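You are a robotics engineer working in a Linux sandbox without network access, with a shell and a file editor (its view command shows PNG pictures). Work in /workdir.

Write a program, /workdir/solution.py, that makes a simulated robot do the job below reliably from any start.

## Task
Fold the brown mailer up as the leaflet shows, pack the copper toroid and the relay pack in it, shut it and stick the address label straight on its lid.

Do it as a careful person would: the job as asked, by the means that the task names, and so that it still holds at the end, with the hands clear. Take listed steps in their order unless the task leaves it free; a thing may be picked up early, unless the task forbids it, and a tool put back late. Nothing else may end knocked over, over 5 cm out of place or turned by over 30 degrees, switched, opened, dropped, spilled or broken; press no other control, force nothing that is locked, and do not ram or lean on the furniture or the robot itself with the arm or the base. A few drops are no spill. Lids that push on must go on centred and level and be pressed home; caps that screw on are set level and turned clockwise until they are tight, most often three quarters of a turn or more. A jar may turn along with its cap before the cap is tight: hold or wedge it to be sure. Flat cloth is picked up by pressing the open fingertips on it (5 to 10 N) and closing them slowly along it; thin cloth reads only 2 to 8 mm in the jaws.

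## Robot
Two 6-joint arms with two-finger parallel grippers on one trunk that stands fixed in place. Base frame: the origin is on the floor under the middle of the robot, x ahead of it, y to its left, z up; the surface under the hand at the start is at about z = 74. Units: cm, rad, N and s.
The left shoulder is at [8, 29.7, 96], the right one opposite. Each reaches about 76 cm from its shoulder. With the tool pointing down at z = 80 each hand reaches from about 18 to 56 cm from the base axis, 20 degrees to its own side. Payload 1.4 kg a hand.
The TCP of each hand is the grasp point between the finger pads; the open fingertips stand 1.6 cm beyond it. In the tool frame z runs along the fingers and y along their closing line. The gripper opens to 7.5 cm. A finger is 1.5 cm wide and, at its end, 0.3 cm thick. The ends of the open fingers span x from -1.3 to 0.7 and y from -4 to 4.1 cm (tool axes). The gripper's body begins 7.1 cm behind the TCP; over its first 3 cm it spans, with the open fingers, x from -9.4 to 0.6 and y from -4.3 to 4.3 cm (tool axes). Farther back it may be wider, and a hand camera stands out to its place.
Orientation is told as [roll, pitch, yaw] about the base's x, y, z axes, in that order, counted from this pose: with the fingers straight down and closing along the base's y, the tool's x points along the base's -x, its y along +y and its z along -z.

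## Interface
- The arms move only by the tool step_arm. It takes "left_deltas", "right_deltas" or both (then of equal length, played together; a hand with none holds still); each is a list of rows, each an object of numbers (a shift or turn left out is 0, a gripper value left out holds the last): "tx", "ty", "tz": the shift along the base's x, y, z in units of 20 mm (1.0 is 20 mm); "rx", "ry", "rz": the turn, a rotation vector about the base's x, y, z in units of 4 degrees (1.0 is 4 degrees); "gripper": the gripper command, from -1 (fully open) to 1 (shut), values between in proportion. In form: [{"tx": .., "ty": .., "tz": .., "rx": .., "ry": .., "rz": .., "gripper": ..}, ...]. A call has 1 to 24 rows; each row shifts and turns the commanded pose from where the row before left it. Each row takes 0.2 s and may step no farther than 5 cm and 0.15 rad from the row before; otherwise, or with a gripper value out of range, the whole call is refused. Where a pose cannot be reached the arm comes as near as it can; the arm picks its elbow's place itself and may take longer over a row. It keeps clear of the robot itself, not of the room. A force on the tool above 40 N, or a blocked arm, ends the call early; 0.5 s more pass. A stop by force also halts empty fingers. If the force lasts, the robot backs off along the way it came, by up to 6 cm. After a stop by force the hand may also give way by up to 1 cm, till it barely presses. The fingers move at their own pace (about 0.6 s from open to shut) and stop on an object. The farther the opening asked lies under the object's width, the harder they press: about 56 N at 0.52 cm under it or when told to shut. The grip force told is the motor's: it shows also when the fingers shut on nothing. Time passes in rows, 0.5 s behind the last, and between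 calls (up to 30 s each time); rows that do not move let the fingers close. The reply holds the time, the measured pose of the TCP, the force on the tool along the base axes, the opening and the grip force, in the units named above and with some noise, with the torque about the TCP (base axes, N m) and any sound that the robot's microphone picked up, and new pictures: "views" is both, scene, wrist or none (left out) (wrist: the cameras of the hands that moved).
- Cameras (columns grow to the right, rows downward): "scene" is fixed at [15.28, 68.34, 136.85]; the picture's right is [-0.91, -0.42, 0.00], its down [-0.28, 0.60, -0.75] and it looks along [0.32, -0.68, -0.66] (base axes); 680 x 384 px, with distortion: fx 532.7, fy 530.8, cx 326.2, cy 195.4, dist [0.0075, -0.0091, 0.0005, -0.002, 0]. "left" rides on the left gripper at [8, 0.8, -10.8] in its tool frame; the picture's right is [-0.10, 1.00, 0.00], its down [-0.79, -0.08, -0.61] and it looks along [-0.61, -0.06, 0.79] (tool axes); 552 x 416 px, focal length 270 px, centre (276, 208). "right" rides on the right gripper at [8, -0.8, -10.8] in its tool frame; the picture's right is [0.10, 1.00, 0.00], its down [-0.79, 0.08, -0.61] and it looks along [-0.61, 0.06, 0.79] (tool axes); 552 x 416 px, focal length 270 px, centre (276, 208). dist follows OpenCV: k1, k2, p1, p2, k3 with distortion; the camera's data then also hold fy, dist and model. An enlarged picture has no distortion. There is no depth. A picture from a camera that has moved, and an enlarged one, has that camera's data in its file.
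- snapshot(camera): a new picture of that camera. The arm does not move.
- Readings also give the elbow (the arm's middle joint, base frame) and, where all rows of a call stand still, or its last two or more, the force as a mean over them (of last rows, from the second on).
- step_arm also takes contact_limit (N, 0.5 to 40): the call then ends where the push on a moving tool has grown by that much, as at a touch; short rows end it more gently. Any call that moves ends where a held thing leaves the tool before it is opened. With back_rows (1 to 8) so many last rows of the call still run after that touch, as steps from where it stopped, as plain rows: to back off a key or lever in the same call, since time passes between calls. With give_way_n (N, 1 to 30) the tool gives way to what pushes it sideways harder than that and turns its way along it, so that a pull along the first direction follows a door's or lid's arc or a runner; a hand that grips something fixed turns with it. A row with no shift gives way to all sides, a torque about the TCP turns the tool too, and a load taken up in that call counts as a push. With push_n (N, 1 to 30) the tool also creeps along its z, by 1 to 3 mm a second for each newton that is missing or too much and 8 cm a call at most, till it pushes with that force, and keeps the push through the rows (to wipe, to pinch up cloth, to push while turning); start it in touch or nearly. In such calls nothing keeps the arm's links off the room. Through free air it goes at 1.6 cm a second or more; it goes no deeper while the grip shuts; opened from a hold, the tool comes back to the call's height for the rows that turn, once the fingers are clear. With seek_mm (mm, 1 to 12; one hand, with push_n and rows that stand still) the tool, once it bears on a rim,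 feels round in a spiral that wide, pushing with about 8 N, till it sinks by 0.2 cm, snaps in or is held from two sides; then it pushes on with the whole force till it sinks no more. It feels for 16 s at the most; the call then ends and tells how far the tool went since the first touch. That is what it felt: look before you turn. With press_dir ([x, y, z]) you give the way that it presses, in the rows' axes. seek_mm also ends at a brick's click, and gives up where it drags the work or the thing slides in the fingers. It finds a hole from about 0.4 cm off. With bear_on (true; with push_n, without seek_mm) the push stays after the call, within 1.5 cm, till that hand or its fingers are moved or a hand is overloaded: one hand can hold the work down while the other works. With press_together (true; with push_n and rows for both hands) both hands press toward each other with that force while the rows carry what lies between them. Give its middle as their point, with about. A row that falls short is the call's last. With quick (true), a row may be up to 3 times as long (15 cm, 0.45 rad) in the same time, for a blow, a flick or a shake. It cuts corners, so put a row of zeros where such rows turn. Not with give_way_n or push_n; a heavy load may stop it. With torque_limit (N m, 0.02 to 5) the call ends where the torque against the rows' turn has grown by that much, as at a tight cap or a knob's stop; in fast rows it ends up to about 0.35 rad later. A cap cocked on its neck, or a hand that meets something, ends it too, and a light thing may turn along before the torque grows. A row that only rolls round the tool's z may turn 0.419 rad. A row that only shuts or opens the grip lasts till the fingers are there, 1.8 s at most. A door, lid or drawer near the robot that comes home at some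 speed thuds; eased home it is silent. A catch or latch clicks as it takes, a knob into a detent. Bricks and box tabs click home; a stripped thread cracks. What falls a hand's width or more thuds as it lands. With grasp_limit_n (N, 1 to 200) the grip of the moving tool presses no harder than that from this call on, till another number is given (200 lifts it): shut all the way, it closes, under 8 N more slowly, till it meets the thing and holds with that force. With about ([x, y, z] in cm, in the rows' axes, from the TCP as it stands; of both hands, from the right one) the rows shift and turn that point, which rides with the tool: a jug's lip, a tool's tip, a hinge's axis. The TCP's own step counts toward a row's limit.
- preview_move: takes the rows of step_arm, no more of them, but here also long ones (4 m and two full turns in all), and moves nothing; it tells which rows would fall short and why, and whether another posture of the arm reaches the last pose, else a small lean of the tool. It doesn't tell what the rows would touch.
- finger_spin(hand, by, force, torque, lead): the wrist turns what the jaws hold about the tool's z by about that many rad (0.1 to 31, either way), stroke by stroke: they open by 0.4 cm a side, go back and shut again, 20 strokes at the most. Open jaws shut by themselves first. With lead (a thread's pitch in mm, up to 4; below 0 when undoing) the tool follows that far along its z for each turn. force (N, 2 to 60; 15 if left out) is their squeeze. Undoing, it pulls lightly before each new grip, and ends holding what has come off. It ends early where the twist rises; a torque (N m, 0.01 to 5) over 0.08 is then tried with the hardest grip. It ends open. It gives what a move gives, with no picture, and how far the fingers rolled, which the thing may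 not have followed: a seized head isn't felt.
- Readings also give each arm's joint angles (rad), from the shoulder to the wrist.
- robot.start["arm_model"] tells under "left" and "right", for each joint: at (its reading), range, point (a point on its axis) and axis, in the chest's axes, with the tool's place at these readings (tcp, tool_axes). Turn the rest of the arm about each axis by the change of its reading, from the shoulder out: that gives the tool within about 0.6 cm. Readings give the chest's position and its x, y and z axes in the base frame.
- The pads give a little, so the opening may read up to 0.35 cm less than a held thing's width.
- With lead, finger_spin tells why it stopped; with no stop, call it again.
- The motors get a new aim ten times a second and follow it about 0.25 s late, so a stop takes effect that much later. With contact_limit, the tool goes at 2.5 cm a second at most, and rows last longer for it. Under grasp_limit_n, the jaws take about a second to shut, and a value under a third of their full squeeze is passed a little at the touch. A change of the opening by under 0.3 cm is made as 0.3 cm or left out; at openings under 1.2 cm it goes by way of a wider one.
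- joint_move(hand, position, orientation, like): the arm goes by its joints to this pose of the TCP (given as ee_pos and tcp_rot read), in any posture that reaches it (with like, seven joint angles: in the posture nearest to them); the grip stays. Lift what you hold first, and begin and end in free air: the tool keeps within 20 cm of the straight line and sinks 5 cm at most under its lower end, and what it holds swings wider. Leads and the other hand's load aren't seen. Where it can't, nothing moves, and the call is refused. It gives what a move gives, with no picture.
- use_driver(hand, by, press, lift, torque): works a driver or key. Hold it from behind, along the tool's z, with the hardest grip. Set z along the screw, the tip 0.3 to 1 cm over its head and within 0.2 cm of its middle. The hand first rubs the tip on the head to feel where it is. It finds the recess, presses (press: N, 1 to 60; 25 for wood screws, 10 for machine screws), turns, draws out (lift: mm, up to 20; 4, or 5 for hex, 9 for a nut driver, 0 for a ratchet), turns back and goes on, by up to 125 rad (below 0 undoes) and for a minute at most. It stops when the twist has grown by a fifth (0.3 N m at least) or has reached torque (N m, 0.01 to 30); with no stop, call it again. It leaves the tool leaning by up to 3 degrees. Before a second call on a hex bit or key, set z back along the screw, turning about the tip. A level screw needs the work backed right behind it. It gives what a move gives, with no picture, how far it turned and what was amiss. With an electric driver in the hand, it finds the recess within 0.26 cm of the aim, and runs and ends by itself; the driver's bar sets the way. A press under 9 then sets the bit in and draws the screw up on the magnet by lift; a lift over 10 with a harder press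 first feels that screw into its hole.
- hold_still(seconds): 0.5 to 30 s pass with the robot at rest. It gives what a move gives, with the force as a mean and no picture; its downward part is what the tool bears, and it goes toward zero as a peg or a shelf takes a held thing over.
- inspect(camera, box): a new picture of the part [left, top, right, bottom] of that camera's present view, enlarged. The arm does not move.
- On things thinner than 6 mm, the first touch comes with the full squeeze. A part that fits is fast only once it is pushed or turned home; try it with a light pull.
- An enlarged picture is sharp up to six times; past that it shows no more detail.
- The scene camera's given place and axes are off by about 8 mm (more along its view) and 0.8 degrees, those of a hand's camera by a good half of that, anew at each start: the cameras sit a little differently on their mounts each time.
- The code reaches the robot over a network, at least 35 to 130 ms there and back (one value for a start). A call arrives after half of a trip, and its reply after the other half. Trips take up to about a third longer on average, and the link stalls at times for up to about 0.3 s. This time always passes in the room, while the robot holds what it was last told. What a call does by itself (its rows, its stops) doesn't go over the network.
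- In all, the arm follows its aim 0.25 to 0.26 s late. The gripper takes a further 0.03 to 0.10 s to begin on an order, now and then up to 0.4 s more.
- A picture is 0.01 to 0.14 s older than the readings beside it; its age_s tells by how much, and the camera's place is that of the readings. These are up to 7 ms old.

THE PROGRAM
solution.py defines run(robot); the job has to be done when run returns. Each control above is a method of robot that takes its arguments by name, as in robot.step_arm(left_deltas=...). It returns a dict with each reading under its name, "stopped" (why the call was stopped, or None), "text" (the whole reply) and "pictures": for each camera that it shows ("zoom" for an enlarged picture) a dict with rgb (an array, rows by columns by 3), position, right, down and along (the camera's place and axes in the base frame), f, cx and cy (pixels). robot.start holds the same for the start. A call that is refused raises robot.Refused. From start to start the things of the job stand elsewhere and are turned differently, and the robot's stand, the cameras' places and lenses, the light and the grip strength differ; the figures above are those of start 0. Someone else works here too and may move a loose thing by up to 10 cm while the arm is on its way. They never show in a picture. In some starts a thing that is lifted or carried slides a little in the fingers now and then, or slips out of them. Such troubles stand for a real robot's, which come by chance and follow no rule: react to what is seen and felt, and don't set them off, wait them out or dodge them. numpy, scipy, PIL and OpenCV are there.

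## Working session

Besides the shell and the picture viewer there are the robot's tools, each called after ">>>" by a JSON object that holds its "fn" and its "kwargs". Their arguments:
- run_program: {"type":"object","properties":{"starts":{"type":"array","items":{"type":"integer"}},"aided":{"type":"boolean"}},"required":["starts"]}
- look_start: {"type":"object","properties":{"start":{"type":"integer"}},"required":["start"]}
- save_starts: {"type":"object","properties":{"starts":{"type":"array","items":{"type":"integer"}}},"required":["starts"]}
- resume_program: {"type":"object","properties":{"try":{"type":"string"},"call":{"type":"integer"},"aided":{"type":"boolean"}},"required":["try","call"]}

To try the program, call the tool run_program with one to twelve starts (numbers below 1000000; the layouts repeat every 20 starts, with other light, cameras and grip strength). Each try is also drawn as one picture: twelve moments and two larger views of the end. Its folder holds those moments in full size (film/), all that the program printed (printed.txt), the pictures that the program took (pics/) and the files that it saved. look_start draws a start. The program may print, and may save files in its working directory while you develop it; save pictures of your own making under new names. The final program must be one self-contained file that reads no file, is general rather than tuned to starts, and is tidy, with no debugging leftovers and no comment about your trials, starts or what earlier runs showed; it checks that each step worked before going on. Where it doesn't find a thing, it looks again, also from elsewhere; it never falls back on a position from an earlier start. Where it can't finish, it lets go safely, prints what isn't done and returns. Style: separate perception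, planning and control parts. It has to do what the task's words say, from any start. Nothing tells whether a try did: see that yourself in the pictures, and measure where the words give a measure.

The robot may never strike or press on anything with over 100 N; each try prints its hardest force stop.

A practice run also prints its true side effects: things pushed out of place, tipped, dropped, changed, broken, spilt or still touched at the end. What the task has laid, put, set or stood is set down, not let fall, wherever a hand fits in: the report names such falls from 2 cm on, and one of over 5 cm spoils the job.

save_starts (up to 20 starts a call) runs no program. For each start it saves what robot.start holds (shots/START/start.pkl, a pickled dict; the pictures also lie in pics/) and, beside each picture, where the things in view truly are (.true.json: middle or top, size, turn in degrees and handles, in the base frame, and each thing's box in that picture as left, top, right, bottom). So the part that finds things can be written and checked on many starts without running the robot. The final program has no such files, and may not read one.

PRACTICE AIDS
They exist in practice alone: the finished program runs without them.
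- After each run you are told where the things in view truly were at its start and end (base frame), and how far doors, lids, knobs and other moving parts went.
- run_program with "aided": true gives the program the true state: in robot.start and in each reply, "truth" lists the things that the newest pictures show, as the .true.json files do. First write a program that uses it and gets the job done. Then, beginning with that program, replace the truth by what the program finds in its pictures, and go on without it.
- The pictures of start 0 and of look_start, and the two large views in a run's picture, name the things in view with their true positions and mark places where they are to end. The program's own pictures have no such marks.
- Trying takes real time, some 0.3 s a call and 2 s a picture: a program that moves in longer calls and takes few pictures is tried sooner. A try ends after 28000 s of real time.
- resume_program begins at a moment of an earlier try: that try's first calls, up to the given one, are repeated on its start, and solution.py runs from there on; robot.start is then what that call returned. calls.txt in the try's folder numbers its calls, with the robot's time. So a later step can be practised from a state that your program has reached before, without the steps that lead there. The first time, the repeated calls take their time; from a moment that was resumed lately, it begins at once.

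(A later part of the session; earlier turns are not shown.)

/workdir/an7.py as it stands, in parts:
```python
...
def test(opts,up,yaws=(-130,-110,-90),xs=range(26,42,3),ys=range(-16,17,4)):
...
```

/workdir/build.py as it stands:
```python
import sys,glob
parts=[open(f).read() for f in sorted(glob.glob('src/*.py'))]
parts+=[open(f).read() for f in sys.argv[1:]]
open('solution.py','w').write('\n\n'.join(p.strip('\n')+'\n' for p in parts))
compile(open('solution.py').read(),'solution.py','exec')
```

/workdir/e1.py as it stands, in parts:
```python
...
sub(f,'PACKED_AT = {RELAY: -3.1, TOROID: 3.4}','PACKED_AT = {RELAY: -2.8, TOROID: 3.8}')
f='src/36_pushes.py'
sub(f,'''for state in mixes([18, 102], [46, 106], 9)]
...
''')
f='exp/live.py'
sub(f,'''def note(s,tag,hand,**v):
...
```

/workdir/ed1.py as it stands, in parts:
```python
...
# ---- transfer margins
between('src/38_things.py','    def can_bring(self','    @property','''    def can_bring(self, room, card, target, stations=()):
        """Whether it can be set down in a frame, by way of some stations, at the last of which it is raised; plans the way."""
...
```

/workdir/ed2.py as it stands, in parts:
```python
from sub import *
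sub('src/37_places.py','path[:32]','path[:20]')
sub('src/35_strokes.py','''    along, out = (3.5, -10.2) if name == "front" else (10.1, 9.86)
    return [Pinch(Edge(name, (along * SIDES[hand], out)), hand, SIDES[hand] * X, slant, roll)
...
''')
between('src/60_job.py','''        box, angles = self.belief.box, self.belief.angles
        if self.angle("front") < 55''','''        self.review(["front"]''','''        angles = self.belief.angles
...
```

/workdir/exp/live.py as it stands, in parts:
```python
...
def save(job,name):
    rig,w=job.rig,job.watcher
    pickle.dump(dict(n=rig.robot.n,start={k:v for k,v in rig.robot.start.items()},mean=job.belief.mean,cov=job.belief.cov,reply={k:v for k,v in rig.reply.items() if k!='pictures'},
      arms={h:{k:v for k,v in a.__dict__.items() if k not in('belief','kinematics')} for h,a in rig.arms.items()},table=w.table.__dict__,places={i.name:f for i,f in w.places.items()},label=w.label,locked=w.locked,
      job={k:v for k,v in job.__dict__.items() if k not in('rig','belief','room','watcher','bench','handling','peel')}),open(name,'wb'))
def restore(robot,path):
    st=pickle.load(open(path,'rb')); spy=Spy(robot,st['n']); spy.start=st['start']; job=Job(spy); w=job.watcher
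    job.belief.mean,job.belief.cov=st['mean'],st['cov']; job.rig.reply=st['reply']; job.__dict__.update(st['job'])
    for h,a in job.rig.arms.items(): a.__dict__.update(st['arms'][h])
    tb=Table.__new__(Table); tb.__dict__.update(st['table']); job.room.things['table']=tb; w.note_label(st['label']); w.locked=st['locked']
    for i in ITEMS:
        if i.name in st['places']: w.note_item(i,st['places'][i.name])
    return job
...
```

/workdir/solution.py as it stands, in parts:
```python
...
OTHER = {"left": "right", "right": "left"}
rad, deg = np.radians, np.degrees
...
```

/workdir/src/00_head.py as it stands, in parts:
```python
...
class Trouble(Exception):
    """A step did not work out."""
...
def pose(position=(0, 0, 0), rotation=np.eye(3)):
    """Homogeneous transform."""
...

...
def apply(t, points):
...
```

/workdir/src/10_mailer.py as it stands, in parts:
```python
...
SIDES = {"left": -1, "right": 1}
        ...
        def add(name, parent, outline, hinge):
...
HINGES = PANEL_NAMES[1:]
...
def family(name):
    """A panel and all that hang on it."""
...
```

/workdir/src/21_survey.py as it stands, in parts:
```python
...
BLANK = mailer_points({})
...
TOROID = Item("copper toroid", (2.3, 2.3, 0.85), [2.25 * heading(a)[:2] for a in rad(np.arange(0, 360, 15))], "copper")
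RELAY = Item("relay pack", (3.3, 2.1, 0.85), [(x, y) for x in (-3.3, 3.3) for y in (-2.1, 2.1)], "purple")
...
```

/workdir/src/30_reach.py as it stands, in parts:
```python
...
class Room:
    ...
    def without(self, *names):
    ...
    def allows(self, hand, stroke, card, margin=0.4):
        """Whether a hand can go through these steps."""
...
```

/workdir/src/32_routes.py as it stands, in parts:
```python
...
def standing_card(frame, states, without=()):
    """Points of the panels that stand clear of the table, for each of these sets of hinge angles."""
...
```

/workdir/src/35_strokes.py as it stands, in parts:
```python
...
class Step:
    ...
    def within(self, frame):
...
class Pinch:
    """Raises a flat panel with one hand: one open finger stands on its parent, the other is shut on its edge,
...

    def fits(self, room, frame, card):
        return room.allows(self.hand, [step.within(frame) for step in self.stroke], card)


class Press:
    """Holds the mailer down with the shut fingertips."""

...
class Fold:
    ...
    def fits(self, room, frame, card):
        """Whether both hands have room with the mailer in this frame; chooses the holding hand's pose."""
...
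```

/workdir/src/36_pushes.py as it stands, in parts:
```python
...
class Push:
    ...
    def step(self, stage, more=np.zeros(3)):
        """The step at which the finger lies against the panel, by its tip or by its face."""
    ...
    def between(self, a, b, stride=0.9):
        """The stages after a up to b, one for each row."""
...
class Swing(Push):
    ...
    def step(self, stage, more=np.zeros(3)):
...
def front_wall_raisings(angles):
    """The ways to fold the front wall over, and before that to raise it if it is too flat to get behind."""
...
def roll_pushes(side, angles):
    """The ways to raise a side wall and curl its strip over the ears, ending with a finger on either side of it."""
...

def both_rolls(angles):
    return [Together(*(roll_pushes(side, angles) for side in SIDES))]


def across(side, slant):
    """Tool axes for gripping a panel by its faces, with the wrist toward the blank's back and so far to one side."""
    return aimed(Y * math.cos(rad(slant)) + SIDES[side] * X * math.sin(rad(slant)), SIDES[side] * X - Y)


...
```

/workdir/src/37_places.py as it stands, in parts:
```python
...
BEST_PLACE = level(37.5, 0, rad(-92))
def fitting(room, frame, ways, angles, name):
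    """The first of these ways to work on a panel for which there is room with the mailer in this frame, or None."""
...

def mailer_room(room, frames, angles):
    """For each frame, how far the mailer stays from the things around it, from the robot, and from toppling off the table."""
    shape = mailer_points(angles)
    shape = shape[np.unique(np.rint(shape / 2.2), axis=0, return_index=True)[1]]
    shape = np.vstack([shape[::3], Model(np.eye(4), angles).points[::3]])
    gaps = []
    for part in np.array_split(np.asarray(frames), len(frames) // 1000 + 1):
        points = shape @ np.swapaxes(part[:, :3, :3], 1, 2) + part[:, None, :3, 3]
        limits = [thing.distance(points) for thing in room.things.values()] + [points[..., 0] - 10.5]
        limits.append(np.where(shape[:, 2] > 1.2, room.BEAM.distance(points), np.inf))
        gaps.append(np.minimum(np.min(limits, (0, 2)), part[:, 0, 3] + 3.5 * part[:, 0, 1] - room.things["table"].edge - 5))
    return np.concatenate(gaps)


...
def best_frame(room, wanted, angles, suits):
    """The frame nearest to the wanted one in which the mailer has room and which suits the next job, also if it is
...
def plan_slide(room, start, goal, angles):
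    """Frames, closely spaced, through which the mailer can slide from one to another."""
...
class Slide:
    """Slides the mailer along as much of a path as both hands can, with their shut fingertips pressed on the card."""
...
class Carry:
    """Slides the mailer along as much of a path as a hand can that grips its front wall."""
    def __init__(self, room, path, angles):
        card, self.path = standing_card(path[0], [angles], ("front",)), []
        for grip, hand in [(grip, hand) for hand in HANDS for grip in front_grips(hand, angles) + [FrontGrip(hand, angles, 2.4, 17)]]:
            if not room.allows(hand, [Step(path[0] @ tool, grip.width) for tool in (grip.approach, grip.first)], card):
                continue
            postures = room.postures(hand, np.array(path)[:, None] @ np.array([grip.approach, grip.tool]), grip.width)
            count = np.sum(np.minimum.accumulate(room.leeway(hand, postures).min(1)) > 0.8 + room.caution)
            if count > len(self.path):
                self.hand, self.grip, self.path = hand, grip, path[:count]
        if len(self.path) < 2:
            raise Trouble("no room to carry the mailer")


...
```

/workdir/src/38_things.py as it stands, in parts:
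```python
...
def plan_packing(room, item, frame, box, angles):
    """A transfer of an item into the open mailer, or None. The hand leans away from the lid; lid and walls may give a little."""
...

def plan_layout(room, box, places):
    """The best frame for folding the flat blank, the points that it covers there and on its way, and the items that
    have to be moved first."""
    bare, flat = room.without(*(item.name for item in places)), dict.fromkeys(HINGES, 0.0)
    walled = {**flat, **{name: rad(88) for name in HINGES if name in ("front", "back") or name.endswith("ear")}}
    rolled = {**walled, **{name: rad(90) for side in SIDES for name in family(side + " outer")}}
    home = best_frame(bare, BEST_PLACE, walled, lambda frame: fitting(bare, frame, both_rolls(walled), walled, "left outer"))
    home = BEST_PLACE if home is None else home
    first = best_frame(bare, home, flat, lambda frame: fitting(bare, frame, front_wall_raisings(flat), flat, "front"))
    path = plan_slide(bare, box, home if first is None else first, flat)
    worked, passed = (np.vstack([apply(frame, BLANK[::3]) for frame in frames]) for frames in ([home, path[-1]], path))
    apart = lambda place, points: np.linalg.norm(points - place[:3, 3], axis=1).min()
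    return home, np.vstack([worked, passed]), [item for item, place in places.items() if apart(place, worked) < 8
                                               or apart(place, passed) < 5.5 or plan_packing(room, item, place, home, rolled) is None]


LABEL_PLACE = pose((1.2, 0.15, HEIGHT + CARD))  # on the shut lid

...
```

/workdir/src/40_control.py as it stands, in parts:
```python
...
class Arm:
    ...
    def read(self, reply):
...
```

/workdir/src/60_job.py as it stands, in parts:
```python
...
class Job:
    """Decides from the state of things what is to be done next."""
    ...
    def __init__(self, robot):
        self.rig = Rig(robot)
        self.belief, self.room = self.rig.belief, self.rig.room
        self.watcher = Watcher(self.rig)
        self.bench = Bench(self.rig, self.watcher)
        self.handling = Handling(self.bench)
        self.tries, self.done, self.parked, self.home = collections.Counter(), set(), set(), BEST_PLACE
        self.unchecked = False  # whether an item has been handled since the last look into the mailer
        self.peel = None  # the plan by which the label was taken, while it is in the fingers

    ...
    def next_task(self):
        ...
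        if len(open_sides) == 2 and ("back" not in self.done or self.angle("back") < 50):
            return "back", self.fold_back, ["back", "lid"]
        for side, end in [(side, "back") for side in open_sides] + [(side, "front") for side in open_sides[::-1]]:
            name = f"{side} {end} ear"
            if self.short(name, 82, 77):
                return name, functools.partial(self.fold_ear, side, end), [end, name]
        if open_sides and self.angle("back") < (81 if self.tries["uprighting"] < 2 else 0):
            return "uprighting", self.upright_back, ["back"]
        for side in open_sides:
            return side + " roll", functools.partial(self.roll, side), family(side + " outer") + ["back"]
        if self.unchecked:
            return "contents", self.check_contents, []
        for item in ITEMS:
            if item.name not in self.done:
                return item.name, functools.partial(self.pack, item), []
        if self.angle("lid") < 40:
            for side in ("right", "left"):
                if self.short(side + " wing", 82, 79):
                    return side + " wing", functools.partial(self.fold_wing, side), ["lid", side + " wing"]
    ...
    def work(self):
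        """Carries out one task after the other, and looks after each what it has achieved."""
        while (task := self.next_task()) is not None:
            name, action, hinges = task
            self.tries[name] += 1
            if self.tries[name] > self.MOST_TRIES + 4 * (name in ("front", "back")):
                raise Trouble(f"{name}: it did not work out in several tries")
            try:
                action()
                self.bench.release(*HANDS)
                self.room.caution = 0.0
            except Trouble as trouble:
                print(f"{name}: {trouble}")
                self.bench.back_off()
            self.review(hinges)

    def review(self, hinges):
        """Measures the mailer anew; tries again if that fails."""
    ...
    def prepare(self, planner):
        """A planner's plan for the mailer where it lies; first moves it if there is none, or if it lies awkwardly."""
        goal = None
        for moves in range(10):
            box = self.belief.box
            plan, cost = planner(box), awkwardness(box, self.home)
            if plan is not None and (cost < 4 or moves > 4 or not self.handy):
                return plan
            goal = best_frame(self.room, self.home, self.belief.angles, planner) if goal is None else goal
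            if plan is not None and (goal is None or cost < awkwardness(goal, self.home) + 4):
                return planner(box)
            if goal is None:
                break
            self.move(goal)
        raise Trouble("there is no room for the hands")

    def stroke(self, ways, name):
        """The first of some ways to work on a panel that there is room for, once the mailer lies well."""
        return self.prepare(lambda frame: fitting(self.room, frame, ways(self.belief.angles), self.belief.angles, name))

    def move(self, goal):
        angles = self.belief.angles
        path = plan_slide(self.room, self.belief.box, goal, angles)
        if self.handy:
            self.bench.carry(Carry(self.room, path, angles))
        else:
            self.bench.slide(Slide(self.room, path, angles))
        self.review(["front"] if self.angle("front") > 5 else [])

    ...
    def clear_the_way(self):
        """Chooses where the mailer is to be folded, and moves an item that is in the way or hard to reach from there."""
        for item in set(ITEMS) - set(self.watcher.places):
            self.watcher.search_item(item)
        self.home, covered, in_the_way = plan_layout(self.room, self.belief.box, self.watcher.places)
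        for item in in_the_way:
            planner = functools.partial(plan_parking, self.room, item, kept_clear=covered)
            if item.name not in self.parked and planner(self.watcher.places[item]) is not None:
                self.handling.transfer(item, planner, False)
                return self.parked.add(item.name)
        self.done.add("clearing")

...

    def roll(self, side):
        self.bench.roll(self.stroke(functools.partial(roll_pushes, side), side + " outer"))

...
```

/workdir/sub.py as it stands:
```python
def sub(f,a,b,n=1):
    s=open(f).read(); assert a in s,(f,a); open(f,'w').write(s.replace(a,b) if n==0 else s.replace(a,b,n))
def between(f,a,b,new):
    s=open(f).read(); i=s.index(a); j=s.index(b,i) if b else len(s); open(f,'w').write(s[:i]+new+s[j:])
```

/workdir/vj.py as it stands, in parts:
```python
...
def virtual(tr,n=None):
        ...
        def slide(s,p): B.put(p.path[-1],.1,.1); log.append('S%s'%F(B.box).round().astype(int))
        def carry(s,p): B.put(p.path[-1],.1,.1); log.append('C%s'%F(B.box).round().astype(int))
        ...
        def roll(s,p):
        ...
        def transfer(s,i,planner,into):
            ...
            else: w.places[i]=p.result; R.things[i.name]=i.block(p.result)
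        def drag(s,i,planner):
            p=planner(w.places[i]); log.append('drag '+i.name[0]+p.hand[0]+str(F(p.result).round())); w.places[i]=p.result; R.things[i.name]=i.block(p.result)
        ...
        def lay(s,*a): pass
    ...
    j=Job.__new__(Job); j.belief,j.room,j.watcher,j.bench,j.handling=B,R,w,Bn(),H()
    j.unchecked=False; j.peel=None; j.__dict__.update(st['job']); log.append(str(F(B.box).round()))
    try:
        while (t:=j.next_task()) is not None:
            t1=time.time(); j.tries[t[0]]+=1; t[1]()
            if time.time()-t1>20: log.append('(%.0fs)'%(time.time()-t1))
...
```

```bash
cd /workdir; cat > ed3.py <<'E'
from sub import *
between('src/36_pushes.py','def both_rolls(','def across(','''def rolls(sides, angles):
    return (push for side in sides for push in roll_pushes(side, angles))


''')
between('src/38_things.py','def plan_layout(','LABEL_PLACE =','''class Layout:
    """The best frame for folding the flat blank, and the points that it covers there and on its way."""

    def __init__(self, room, box):
        room, flat = room.without(RELAY.name, TOROID.name), dict.fromkeys(HINGES, 0.0)
        walled = {**flat, **{name: rad(88) for name in HINGES if name in ("front", "back") or name.endswith("ear")}}
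        self.rolled = {**walled, **{name: rad(90) for side in SIDES for name in family(side + " outer")}}
        rolling = lambda frame, side: fitting(room, frame, roll_pushes(side, walled), walled, side + " outer")
        homes = (best_frame(room, BEST_PLACE, walled, lambda frame: test(rolling(frame, side) for side in SIDES)) for test in (all, any))
        self.home = next((home for home in homes if home is not None), BEST_PLACE)
        first = best_frame(room, self.home, flat, lambda frame: fitting(room, frame, front_wall_raisings(flat), flat, "front"))
        path = plan_slide(room, box, self.home if first is None else first, flat)
        self.worked, passed = (np.vstack([apply(frame, BLANK[::3]) for frame in frames]) for frames in ([self.home, path[-1]], path))
        self.covered = np.vstack([self.worked, passed])

    def suits(self, room, item, place):
        """Whether an item lies clear of the work and can be packed from there."""
        apart = lambda points: np.linalg.norm(points - place[:3, 3], axis=1).min()
        return apart(self.worked) > 8 and apart(self.covered) > 5.5 and plan_packing(room, item, place, self.home, self.rolled) is not None


''')
between('src/60_job.py','        self.home, covered, in_the_way = plan_layout(','        self.done.add("clearing")','''        self.layout = self.layout or Layout(self.room, self.belief.box)
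        for item, place in self.watcher.places.items():
            planner = functools.partial(plan_parking, self.room, item, kept_clear=self.layout.covered)
            if item.name not in self.parked and not self.layout.suits(self.room, item, place) and planner(place) is not None:
                self.handling.transfer(item, planner, False)
                return self.parked.add(item.name)
''')
sub('src/60_job.py','''self.parked, self.home = collections.Counter(), set(), set(), BEST_PLACE''','''self.parked, self.layout = collections.Counter(), set(), set(), None''')
sub('src/60_job.py','''        goal = None
        for moves''','''        goal, home = None, self.layout.home
        for moves''')
sub('src/60_job.py','self.home','home',0)
sub('src/60_job.py','''        for side in open_sides:
            return side + " roll", functools.partial(self.roll, side), family(side + " outer") + ["back"]
''','''        if open_sides:
            return "rolling", functools.partial(self.roll, open_sides), [name for side in open_sides for name in family(side + " outer")] + ["back"]
''')
sub('src/60_job.py','''    def roll(self, side):
        self.bench.roll(self.stroke(functools.partial(roll_pushes, side), side + " outer"))''','''    def roll(self, sides):
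        self.bench.roll(self.stroke(functools.partial(rolls, sides), "base"))''')
between('src/60_job.py','''        if self.handy:
            self.bench.carry''','''        self.review(["front"]''','''        carry = Carry(self.room, path, angles) if self.handy else None
        if carry is not None and len(carry.path) > 1:
            self.bench.carry(carry)
        else:
            self.bench.slide(Slide(self.room, path, angles))
''')
sub('src/37_places.py','''        if len(self.path) < 2:
            raise Trouble("no room to carry the mailer")
''','')
sub('vj.py',"j.__dict__.update(st['job']);","j.__dict__.update(st['job']); j.layout=None; j.done-={'clearing'};")
sub('exp/live.py',"'handling','peel')}","'handling','peel','layout')},layout=job.layout and job.layout.__dict__")
sub('exp/live.py',"job.__dict__.update(st['job'])","job.__dict__.update(st['job'])\n    if st.get('layout'): job.layout=Layout.__new__(Layout); job.layout.__dict__.update(st['layout'])")
E
python3 ed3.py; sed -n '/def fitting/,/^$/p' src/37_places.py; grep -n "standing_card" -A3 src/32_routes.py | head -5
```

```text
def fitting(room, frame, ways, angles, name):
    """The first of these ways to work on a panel for which there is room with the mailer in this frame, or None."""
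    card = standing_card(frame, [angles], family(name))
    return next((way for way in ways if way.fits(room, frame, card)), None)

75:def standing_card(frame, states, without=()):
76-    """Points of the panels that stand clear of the table, for each of these sets of hinge angles."""
77-    points = np.vstack([mailer_points(angles, [name for name in PANEL_NAMES if name not in without]) for angles in states])
78-    return apply(frame, points[points[:, 2] > 0.6])
--
```

```bash
cd /workdir; cat > ed4.py <<'E'
from sub import *
import re
between('src/37_places.py','def fitting(','def mailer_room(','''def fitting(room, frame, ways, angles):
    """The first of these ways to work on the mailer for which there is room when it lies in this frame, or None."""
    return next((way for way in ways if way.fits(room, frame, angles)), None)


''')
sub('src/35_strokes.py','''    def fits(self, room, frame, card):
        return room.allows(self.hand, [step.within(frame) for step in self.stroke], card)''','''    def fits(self, room, frame, angles):
        return room.allows(self.hand, [step.within(frame) for step in self.stroke], standing_card(frame, [angles], family(self.edge.name)))''')
sub('src/35_strokes.py','''    def fits(self, room, frame, card):
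        """Whether both hands have room with the mailer in this frame; chooses the holding hand's pose."""
        if not room.allows(self.hand, [step.within(frame) for step in self.stroke], card):
            return False
        holder, name = OTHER[self.hand], self.edge.name
''','''    def fits(self, room, frame, angles):
        """Whether both hands have room with the mailer in this frame; chooses the holding hand's pose."""
        holder, name = OTHER[self.hand], self.edge.name
        if not room.allows(self.hand, [step.within(frame) for step in self.stroke], standing_card(frame, [angles], family(name))):
            return False
''')
sub('src/35_strokes.py','''    def fits(self, room, frame, card):
        found = (next((way for way in ways if way.fits(room, frame, card)), None) for ways in self.kinds)''','''    def fits(self, room, frame, angles):
        found = (fitting(room, frame, ways, angles) for ways in self.kinds)''')
sub('src/38_things.py',', walled, side + " outer")',', walled)')
sub('src/38_things.py',', flat, "front"))',', flat))')
s=open('src/60_job.py').read()
s=s.replace('def stroke(self, ways, name):','def stroke(self, ways):').replace('self.belief.angles), self.belief.angles, name))','self.belief.angles), self.belief.angles))')
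s=re.sub(r'(self\.stroke\(.*?), (?:side \+ )?"[a-z ]+"\)',r'\1)',s)
s=s.replace('''functools.partial(self.roll, open_sides), [name for side in open_sides for name in family(side + " outer")] + ["back"]''','''functools.partial(self.roll, open_sides), ["back"]''')
s=s.replace('''        self.bench.roll(self.stroke(functools.partial(rolls, sides)))''','''        plan = self.stroke(functools.partial(rolls, sides))
        self.moving += family(plan.hand + " outer")
        self.bench.roll(plan)''')
s=s.replace('name, action, hinges = task','name, action, self.moving = task').replace('            self.review(hinges)\n','            self.review(self.moving)\n')
s=s.replace('''        self.unchecked = False  #''','''        self.moving = []  # the hinges that the present task may move
        self.unchecked = False  #''')
open('src/60_job.py','w').write(s)
sub('vj.py','j.tries[t[0]]+=1;','j.tries[t[0]]+=1; j.moving=[];')
E
python3 ed4.py; grep -n "stroke(" src/60_job.py; (python3 vj.py 128_start40 128_start41 128_start43 128_start45 128_start46 128_start47 > v/vj1.txt 2>&1 &  python3 vj.py 128_start44 128_start48 128_start49 128_start52 128_start53 > v/vj2.txt 2>&1; wait); cat v/vj1.txt v/vj2.txt
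```

```text
114:    def stroke(self, ways):
145:        fold, *pinch = self.stroke(front_wall_raisings).chosen
151:            self.bench.raise_back_wall(*self.stroke(back_wall_raisings).chosen)
153:            self.bench.push(self.stroke(lambda angles: back_wall_pushes(angles, wall, 132)))
155:            self.bench.push(self.stroke(wall_creases), 20)
160:            self.bench.push(self.stroke(functools.partial(back_ear_pushes, side)), 2)
162:            self.bench.swing(self.stroke(functools.partial(front_ear_swings, side)), 2)
165:        self.bench.push(self.stroke(back_wall_uprightings), 10)
168:        plan = self.stroke(functools.partial(rolls, sides))
189:        self.bench.swing(self.stroke(functools.partial(wing_swings, side)), 25)
192:        self.bench.swing(self.stroke(tuck_swings), 25)
195:        self.bench.shut(self.stroke(shuttings))
128_start40 L0 [30.  9. -117.] park rl (28s) park cl S[32  9 -117] pinch fold C[28  8 -103] C[28  9 -92] lift C[36  9 -92] t C[38  9 -101] l C[38 18 -92] rbe lbe lfe C[38  9 -88] rfe roll C[38 21 -96] roll pack rl pack cl C[38  3 -92] rw lw t shut S[38  3 -88] peelr DONE 63s
128_start41 L1 [36. -10. 124.] park cl S[37  -4 -160] S[38  0 -92] pinch fold lift t l rbe lbe lfe rfe roll roll pack rl pack cl rw lw t shut S[38 -9 -88] peelr DONE 11s
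128_start43 L3 [34. -6. -92.] park cl pinch fold C[38  0 -92] lift t l rbe lbe lfe rfe roll roll pack rl pack cl rw lw t shut peelr DONE 6s
128_start45 L5 [43.  6. -85.] park rl pinch fold C[38  0 -92] lift t l rbe lbe lfe rfe roll roll pack rl pack cl rw lw t shut peelr DONE 18s
128_start46 L6 [40. -19. -123.] park rl park cl pinch fold C[38  0 -92] lift t l rbe lbe lfe rfe roll roll pack rl pack cl rw lw t C[38 -9 -88] shut (21s) peelr DONE 39s
128_start47 L7 [38. -14. 35.] park rl park cl S[37  6 -40] pinch fold C[36  6 -92] lift t l rbe lbe lfe C[38  3 -92] rfe roll roll pack rl pack cl rw lw t shut peelr DONE 31s
128_start44 L4 [28.  2. -68.] park cl S[33  0 -127] pinch fold C[28  6 -94] lift S[38 -3 -92] t l C[38  6 -92] rbe lbe lfe rfe roll roll pack rl pack cl C[38  0 -92] rw lw t shut peelr DONE 43s
128_start48 L8 [39.  -0. -115.] park rl pinch fold C[38 -6 -92] lift t l C[38  0 -88] rbe lbe lfe rfe roll C[38 -6 -92] roll pack rl pack cl rw lw t shut peelr DONE 12s
128_start49 L9 [26. -1. -97.] park rl park cl S[36 -15 -92] pinch fold C[33 -6 -92] lift C[38  6 -92] t l rbe lbe lfe rfe roll roll pack rl pack cl rw lw t C[38  3 -96] shut peelr DONE 32s
128_start52 L12 [23. -9. -88.] park rl park cl S[34  9 -91] pinch fold lift C[38  0 -92] t C[38  0 -88] l rbe lbe lfe rfe roll roll pack rl pack cl rw lw t shut peelr DONE 23s
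128_start53 L13 [28. -6. -88.] park rl park cl S[38  9 -92] pinch fold lift t l rbe lbe lfe C[38  3 -92] rfe roll C[38  9 -92] roll pack rl pack cl C[38  3 -92] rw lw t shut peelr DONE 13s
```

```bash
cd /workdir && cat exp/p2.py && cat exp/live.py && wc -l src/*.py && ls runs | tail -5
```

```text
START=int(os.getcwd().split('start')[-1])
if START%2: Pinch.PACE=rad(4.5)
PEEK|={'pressed','left','rolled','pinched','curled'}
Job.MOST_TRIES=4
import pickle,time,os,traceback
np.set_printoptions(precision=2,suppress=True,linewidth=200)
AL=lambda n:n.replace(' wall top',' top').replace(' lid wing',' wing').replace(' wall','').replace(' flap','')
AB=lambda n:''.join(w[0] for w in n.replace('wing','g').split()) if ' ' in n else n
FR=lambda f:None if f is None else np.r_[f[:2,3],deg(yaw_of(f))].round(1)
T0=time.time()
import builtins
def print(*a,**k):
    with open("out.txt","a") as f: builtins.print(*a,file=f)
class Spy:
    def __init__(s,robot,n=0): s.r=robot; s.n=n; s.start=robot.start; s.Refused=robot.Refused; s.truth={}; s.fresh={}; s.t=0; s.eat(robot.start)
    def eat(s,r):
        s.fresh.update({t['name'].replace('brown mailer ',''):t for t in (r.get('truth') or [])}); s.truth.update(s.fresh); s.t=r.get('time',s.t)
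    def __getattr__(s,name):
        def f(**k):
            s.n+=1; r=getattr(s.r,name)(**k)
            if name not in('snapshot','inspect'): s.fresh={}
            s.eat(r)
            if 'left_ee_pos' in r and name!='snapshot':
                open('log.txt','a').write('%d %.1f %s '%(s.n,r['time'],''.join(h[0]+str(len(k[h+'_deltas'])) for h in HANDS if h+'_deltas' in k) or name)+' | '.join('%s w%.2f f%s'%(r[h+'_ee_pos'],r[h+'_grip_width'],r[h+'_wrist_force']) for h in HANDS)+'\n')
            for l in r['text'].split('\n'):
                if name not in('inspect','snapshot') and l.strip() and not l.startswith(('time','left_','right_','chest','truth','picture','stops so far','left joints','right joints')): print('   [%d] %s'%(s.n,l[:110]))
            return r
        return f
def overlay(belief,p,name,polys=()):
    im=cv2.cvtColor(p.rgb,cv2.COLOR_RGB2BGR).copy(); poses=Model(belief.box,belief.angles).poses
    for c in [apply(t,c[3]) for t,c in zip(poses,PANELS.values())]+list(polys):
        cv2.polylines(im,[np.clip(p.project(c)*16,-1e5,1e5).astype('i4')],True,(0,255,0),1,cv2.LINE_AA,4)
    cv2.imwrite(name+'.jpg',im)
def compare(w,tag):
    fr=w.rig.robot.fresh; T={AL(n):t['now'] for n,t in fr.items() if 'now' in t}; m=fr.get('brown mailer'); A=w.belief.angles; b=FR(w.belief.box)
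    s='  %s[%d] box %s'%(tag,w.rig.robot.n,b)
    if m: s+=' err %s%s'%(np.r_[b[:2]-m['centre'][:2],(b[2]-m['yaw']+180)%360-180].round(1),' TILT %s'%m['tilt'] if m['tilt'] else '')
    if T: s+=' '+' '.join('%s=%d/%d%s'%(AB(n),T[n],deg(A[n]),'!!'*int(abs(T[n]-deg(A[n]))>5)) for n in HINGES if n in T and (abs(T[n]-deg(A[n]))>2.5 or (tag=='obs' and abs(T[n])>3 and n not in w.locked)))
    else: s+=' '+' '.join('%s=%d'%(AB(n),deg(A[n])) for n in HINGES if tag=='obs' and abs(A[n])>.05 and n not in w.locked)
    print(s,flush=True)
def keep(w,pics,before,tag,**more):
    n=w.rig.robot.n
    pickle.dump(dict(pics=[{k:v for k,v in p.__dict__.items() if k not in('smooth','warmth','colours')} for p in pics],mean=before.mean,cov=before.cov,truth=dict(w.rig.robot.fresh),**more),open('k%03d_%s.pkl'%(n,tag),'wb'))
    for p in pics: overlay(w.belief,p,'s%03d_%s_%s'%(n,tag,p.source))
def hook(cls,name):
    def deco(f):
        old=getattr(cls,name); setattr(cls,name,lambda s,*a,**k:f(old,s,*a,**k))
    return deco
PICS=[]; PEEK=set()
@hook(Rig,'picture')
def _(old,s,*a):
    p=old(s,*a); PICS.append(p); return p
@hook(Watcher,'look')
def _(old,s,*hands):
    PICS.clear(); b=s.belief.copy()
    try: old(s,*hands)
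    finally: compare(s,'look'); keep(s,PICS,b,'look')
@hook(Watcher,'observe')
def _(old,s,hinges=()):
    PICS.clear(); b=s.belief.copy(); old(s,hinges); compare(s,'obs'); keep(s,PICS,b,'obs',hinges=hinges,locked=set(s.locked))
@hook(Watcher,'survey')
def _(old,s):
    PICS.clear()
    try: old(s)
    finally: keep(s,PICS,s.belief,'survey')
    compare(s,'survey'); print('   edge',s.table.edge,'label',FR(s.label),[(i.name,FR(f)) for i,f in s.places.items()])
@hook(Watcher,'sight_item')
def _(old,s,item,hand):
    PICS.clear(); r=old(s,item,hand); t=s.rig.robot.fresh.get(item.name,{}); print('  item',item.name,r,FR(s.places[item]),t.get('centre'),t.get('yaw')); keep(s,PICS,s.belief,'item'); return r
@hook(Watcher,'contents')
def _(old,s):
    PICS.clear(); r=old(s); fr=s.rig.robot.fresh; print('  contents',[i.name for i in r],[(apply(inv(s.belief.box),fr[i.name]['centre']),fr[i.name]['tilt']) for i in ITEMS if i.name in fr]); keep(s,PICS,s.belief,'contents'); return r
@hook(Watcher,'sight_label')
def _(old,s,hand,frame,*a,**k):
    PICS.clear(); r=old(s,hand,frame,*a,**k); t=s.rig.robot.fresh.get('address label',{})
    print('  label',hand,None if r is None else np.r_[r[:3,3],deg(yaw_of(r))],t.get('centre'),t.get('yaw'),t.get('tilt')); keep(s,PICS,s.belief,'label',frame=frame)
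    for p in PICS: overlay(s.belief,p,'s%03d_label_%s'%(s.rig.robot.n,p.source),[apply(frame if r is None else r,LABEL_HALF*np.array([[1,1,0],[1,-1,0],[-1,-1,0],[-1,1,0]]))])
    return r
def snap(w,tag):
    p=w.close_up('scene',apply(w.belief.box,np.array([(u,v,z) for u in(-16,16) for v in(-9,12) for z in(0,12)])))
    if p is not None: cv2.imwrite('s%03d_%s.jpg'%(w.rig.robot.n,tag.replace(' ','_')),p.rgb[...,::-1])
    return ' '.join('%s=%d'%(AB(AL(n)),t['now']) for n,t in w.rig.robot.fresh.items() if 'now' in t and abs(t['now'])>3 and AL(n) not in w.locked)
BOTH=set()
def note(s,tag,hand,**v):
    if tag in BOTH:
        PICS.clear(); ps=[s.rig.picture(h) for h in HANDS]; keep(s.watcher,ps,s.belief,tag,hand=hand)
    a=s.arms[hand]; B=inv(s.belief.box); r=s.rig.reply
    print('     %s[%d] %s tip %s w %.2f f %s'%(tag,s.rig.robot.n,hand[0],apply(B@a.tool,FINGERTIP).round(1),a.opening,r[hand+'_wrist_force']),' '.join('%s %s'%(k,np.round(x,1)) for k,x in v.items()),snap(s.watcher,tag) if tag in PEEK else '',flush=True)
Bench.note=note
@hook(Bench,'back_off')
def _(old,s):
    print('     trouble:',snap(s.watcher,'trouble'),[l.name for l in traceback.extract_tb(__import__('sys').exc_info()[2])][1:]); old(s)
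@hook(Job,'move')
def _(old,s,goal):
    print('  move',FR(s.belief.box),'->',FR(goal)); old(s,goal)
def save(job,name):
    rig,w=job.rig,job.watcher
    pickle.dump(dict(n=rig.robot.n,start={k:v for k,v in rig.robot.start.items()},mean=job.belief.mean,cov=job.belief.cov,reply={k:v for k,v in rig.reply.items() if k!='pictures'},
      arms={h:{k:v for k,v in a.__dict__.items() if k not in('belief','kinematics')} for h,a in rig.arms.items()},table=w.table.__dict__,places={i.name:f for i,f in w.places.items()},label=w.label,locked=w.locked,
      job={k:v for k,v in job.__dict__.items() if k not in('rig','belief','room','watcher','bench','handling','peel','layout')},layout=job.layout and job.layout.__dict__),open(name,'wb'))
def restore(robot,path):
    st=pickle.load(open(path,'rb')); spy=Spy(robot,st['n']); spy.start=st['start']; job=Job(spy); w=job.watcher
    job.belief.mean,job.belief.cov=st['mean'],st['cov']; job.rig.reply=st['reply']; job.__dict__.update(st['job'])
    if st.get('layout'): job.layout=Layout.__new__(Layout); job.layout.__dict__.update(st['layout'])
    for h,a in job.rig.arms.items(): a.__dict__.update(st['arms'][h])
    tb=Table.__new__(Table); tb.__dict__.update(st['table']); job.room.things['table']=tb; w.note_label(st['label']); w.locked=st['locked']
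    for i in ITEMS:
        if i.name in st['places']: w.note_item(i,st['places'][i.name])
    return job
STOP=[]; CAP=[2400]
@hook(Job,'next_task')
def _(old,s):
    t=old(s); save(s,'cp%03d.pkl'%s.rig.robot.n); print('TASK',t and t[0],'call',s.rig.robot.n,'t %.0f'%s.rig.robot.t,'real %.0f cpu %.0f'%(time.time()-T0,time.process_time()),flush=True)
    return None if t and (t[0] in STOP or time.time()-T0>CAP[0]) else t
real_run=run
FROM=[None]
def run(robot):
    try:
        if robot.start['time']>1: resume(robot,*FROM)
        else: real_run(Spy(robot))
    except Exception: print('CRASH',traceback.format_exc()[-1500:])
def resume(robot,tr,n,retry=True):
    job=restore(robot,'/workdir/runs/%s/cp%03d.pkl'%(tr,n))
    try: job.work(); print('DONE')
    except Trouble as t: print('Not done:',t); job.bench.back_off()
    job.rig.travel(**{h:rest_pose(h) for h in HANDS})
   181 src/00_head.py
    91 src/10_mailer.py
   198 src/20_belief.py
   203 src/21_survey.py
   212 src/22_tracking.py
   143 src/30_reach.py
    95 src/32_routes.py
   201 src/35_strokes.py
   334 src/36_pushes.py
   180 src/37_places.py
   177 src/38_things.py
   226 src/40_control.py
   205 src/45_watching.py
   346 src/50_folding.py
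   162 src/55_things.py
   231 src/60_job.py
  3185 total
128_start53
129_start43
129_start45
129_start54
129_start55
```

```bash
cd /workdir && cat > exp/p2.py <<'EOF'
START=int(os.getcwd().split('start')[-1])
if START%2: Pinch.PRESS=17
else: Pinch.PRESS=20
PEEK|={'pressed','left','rolled','pinched','curled'}
Job.MOST_TRIES=4
EOF
python3 build.py exp/live.py exp/p2.py && python3 -c "import solution" && cat src/60_job.py
```

```text
Traceback (most recent call last):
  File "<string>", line 1, in <module>
    import solution
  File "/workdir/solution.py", line 3342, in <module>
    START=int(os.getcwd().split('start')[-1])
ValueError: invalid literal for int() with base 10: '/workdir'
```

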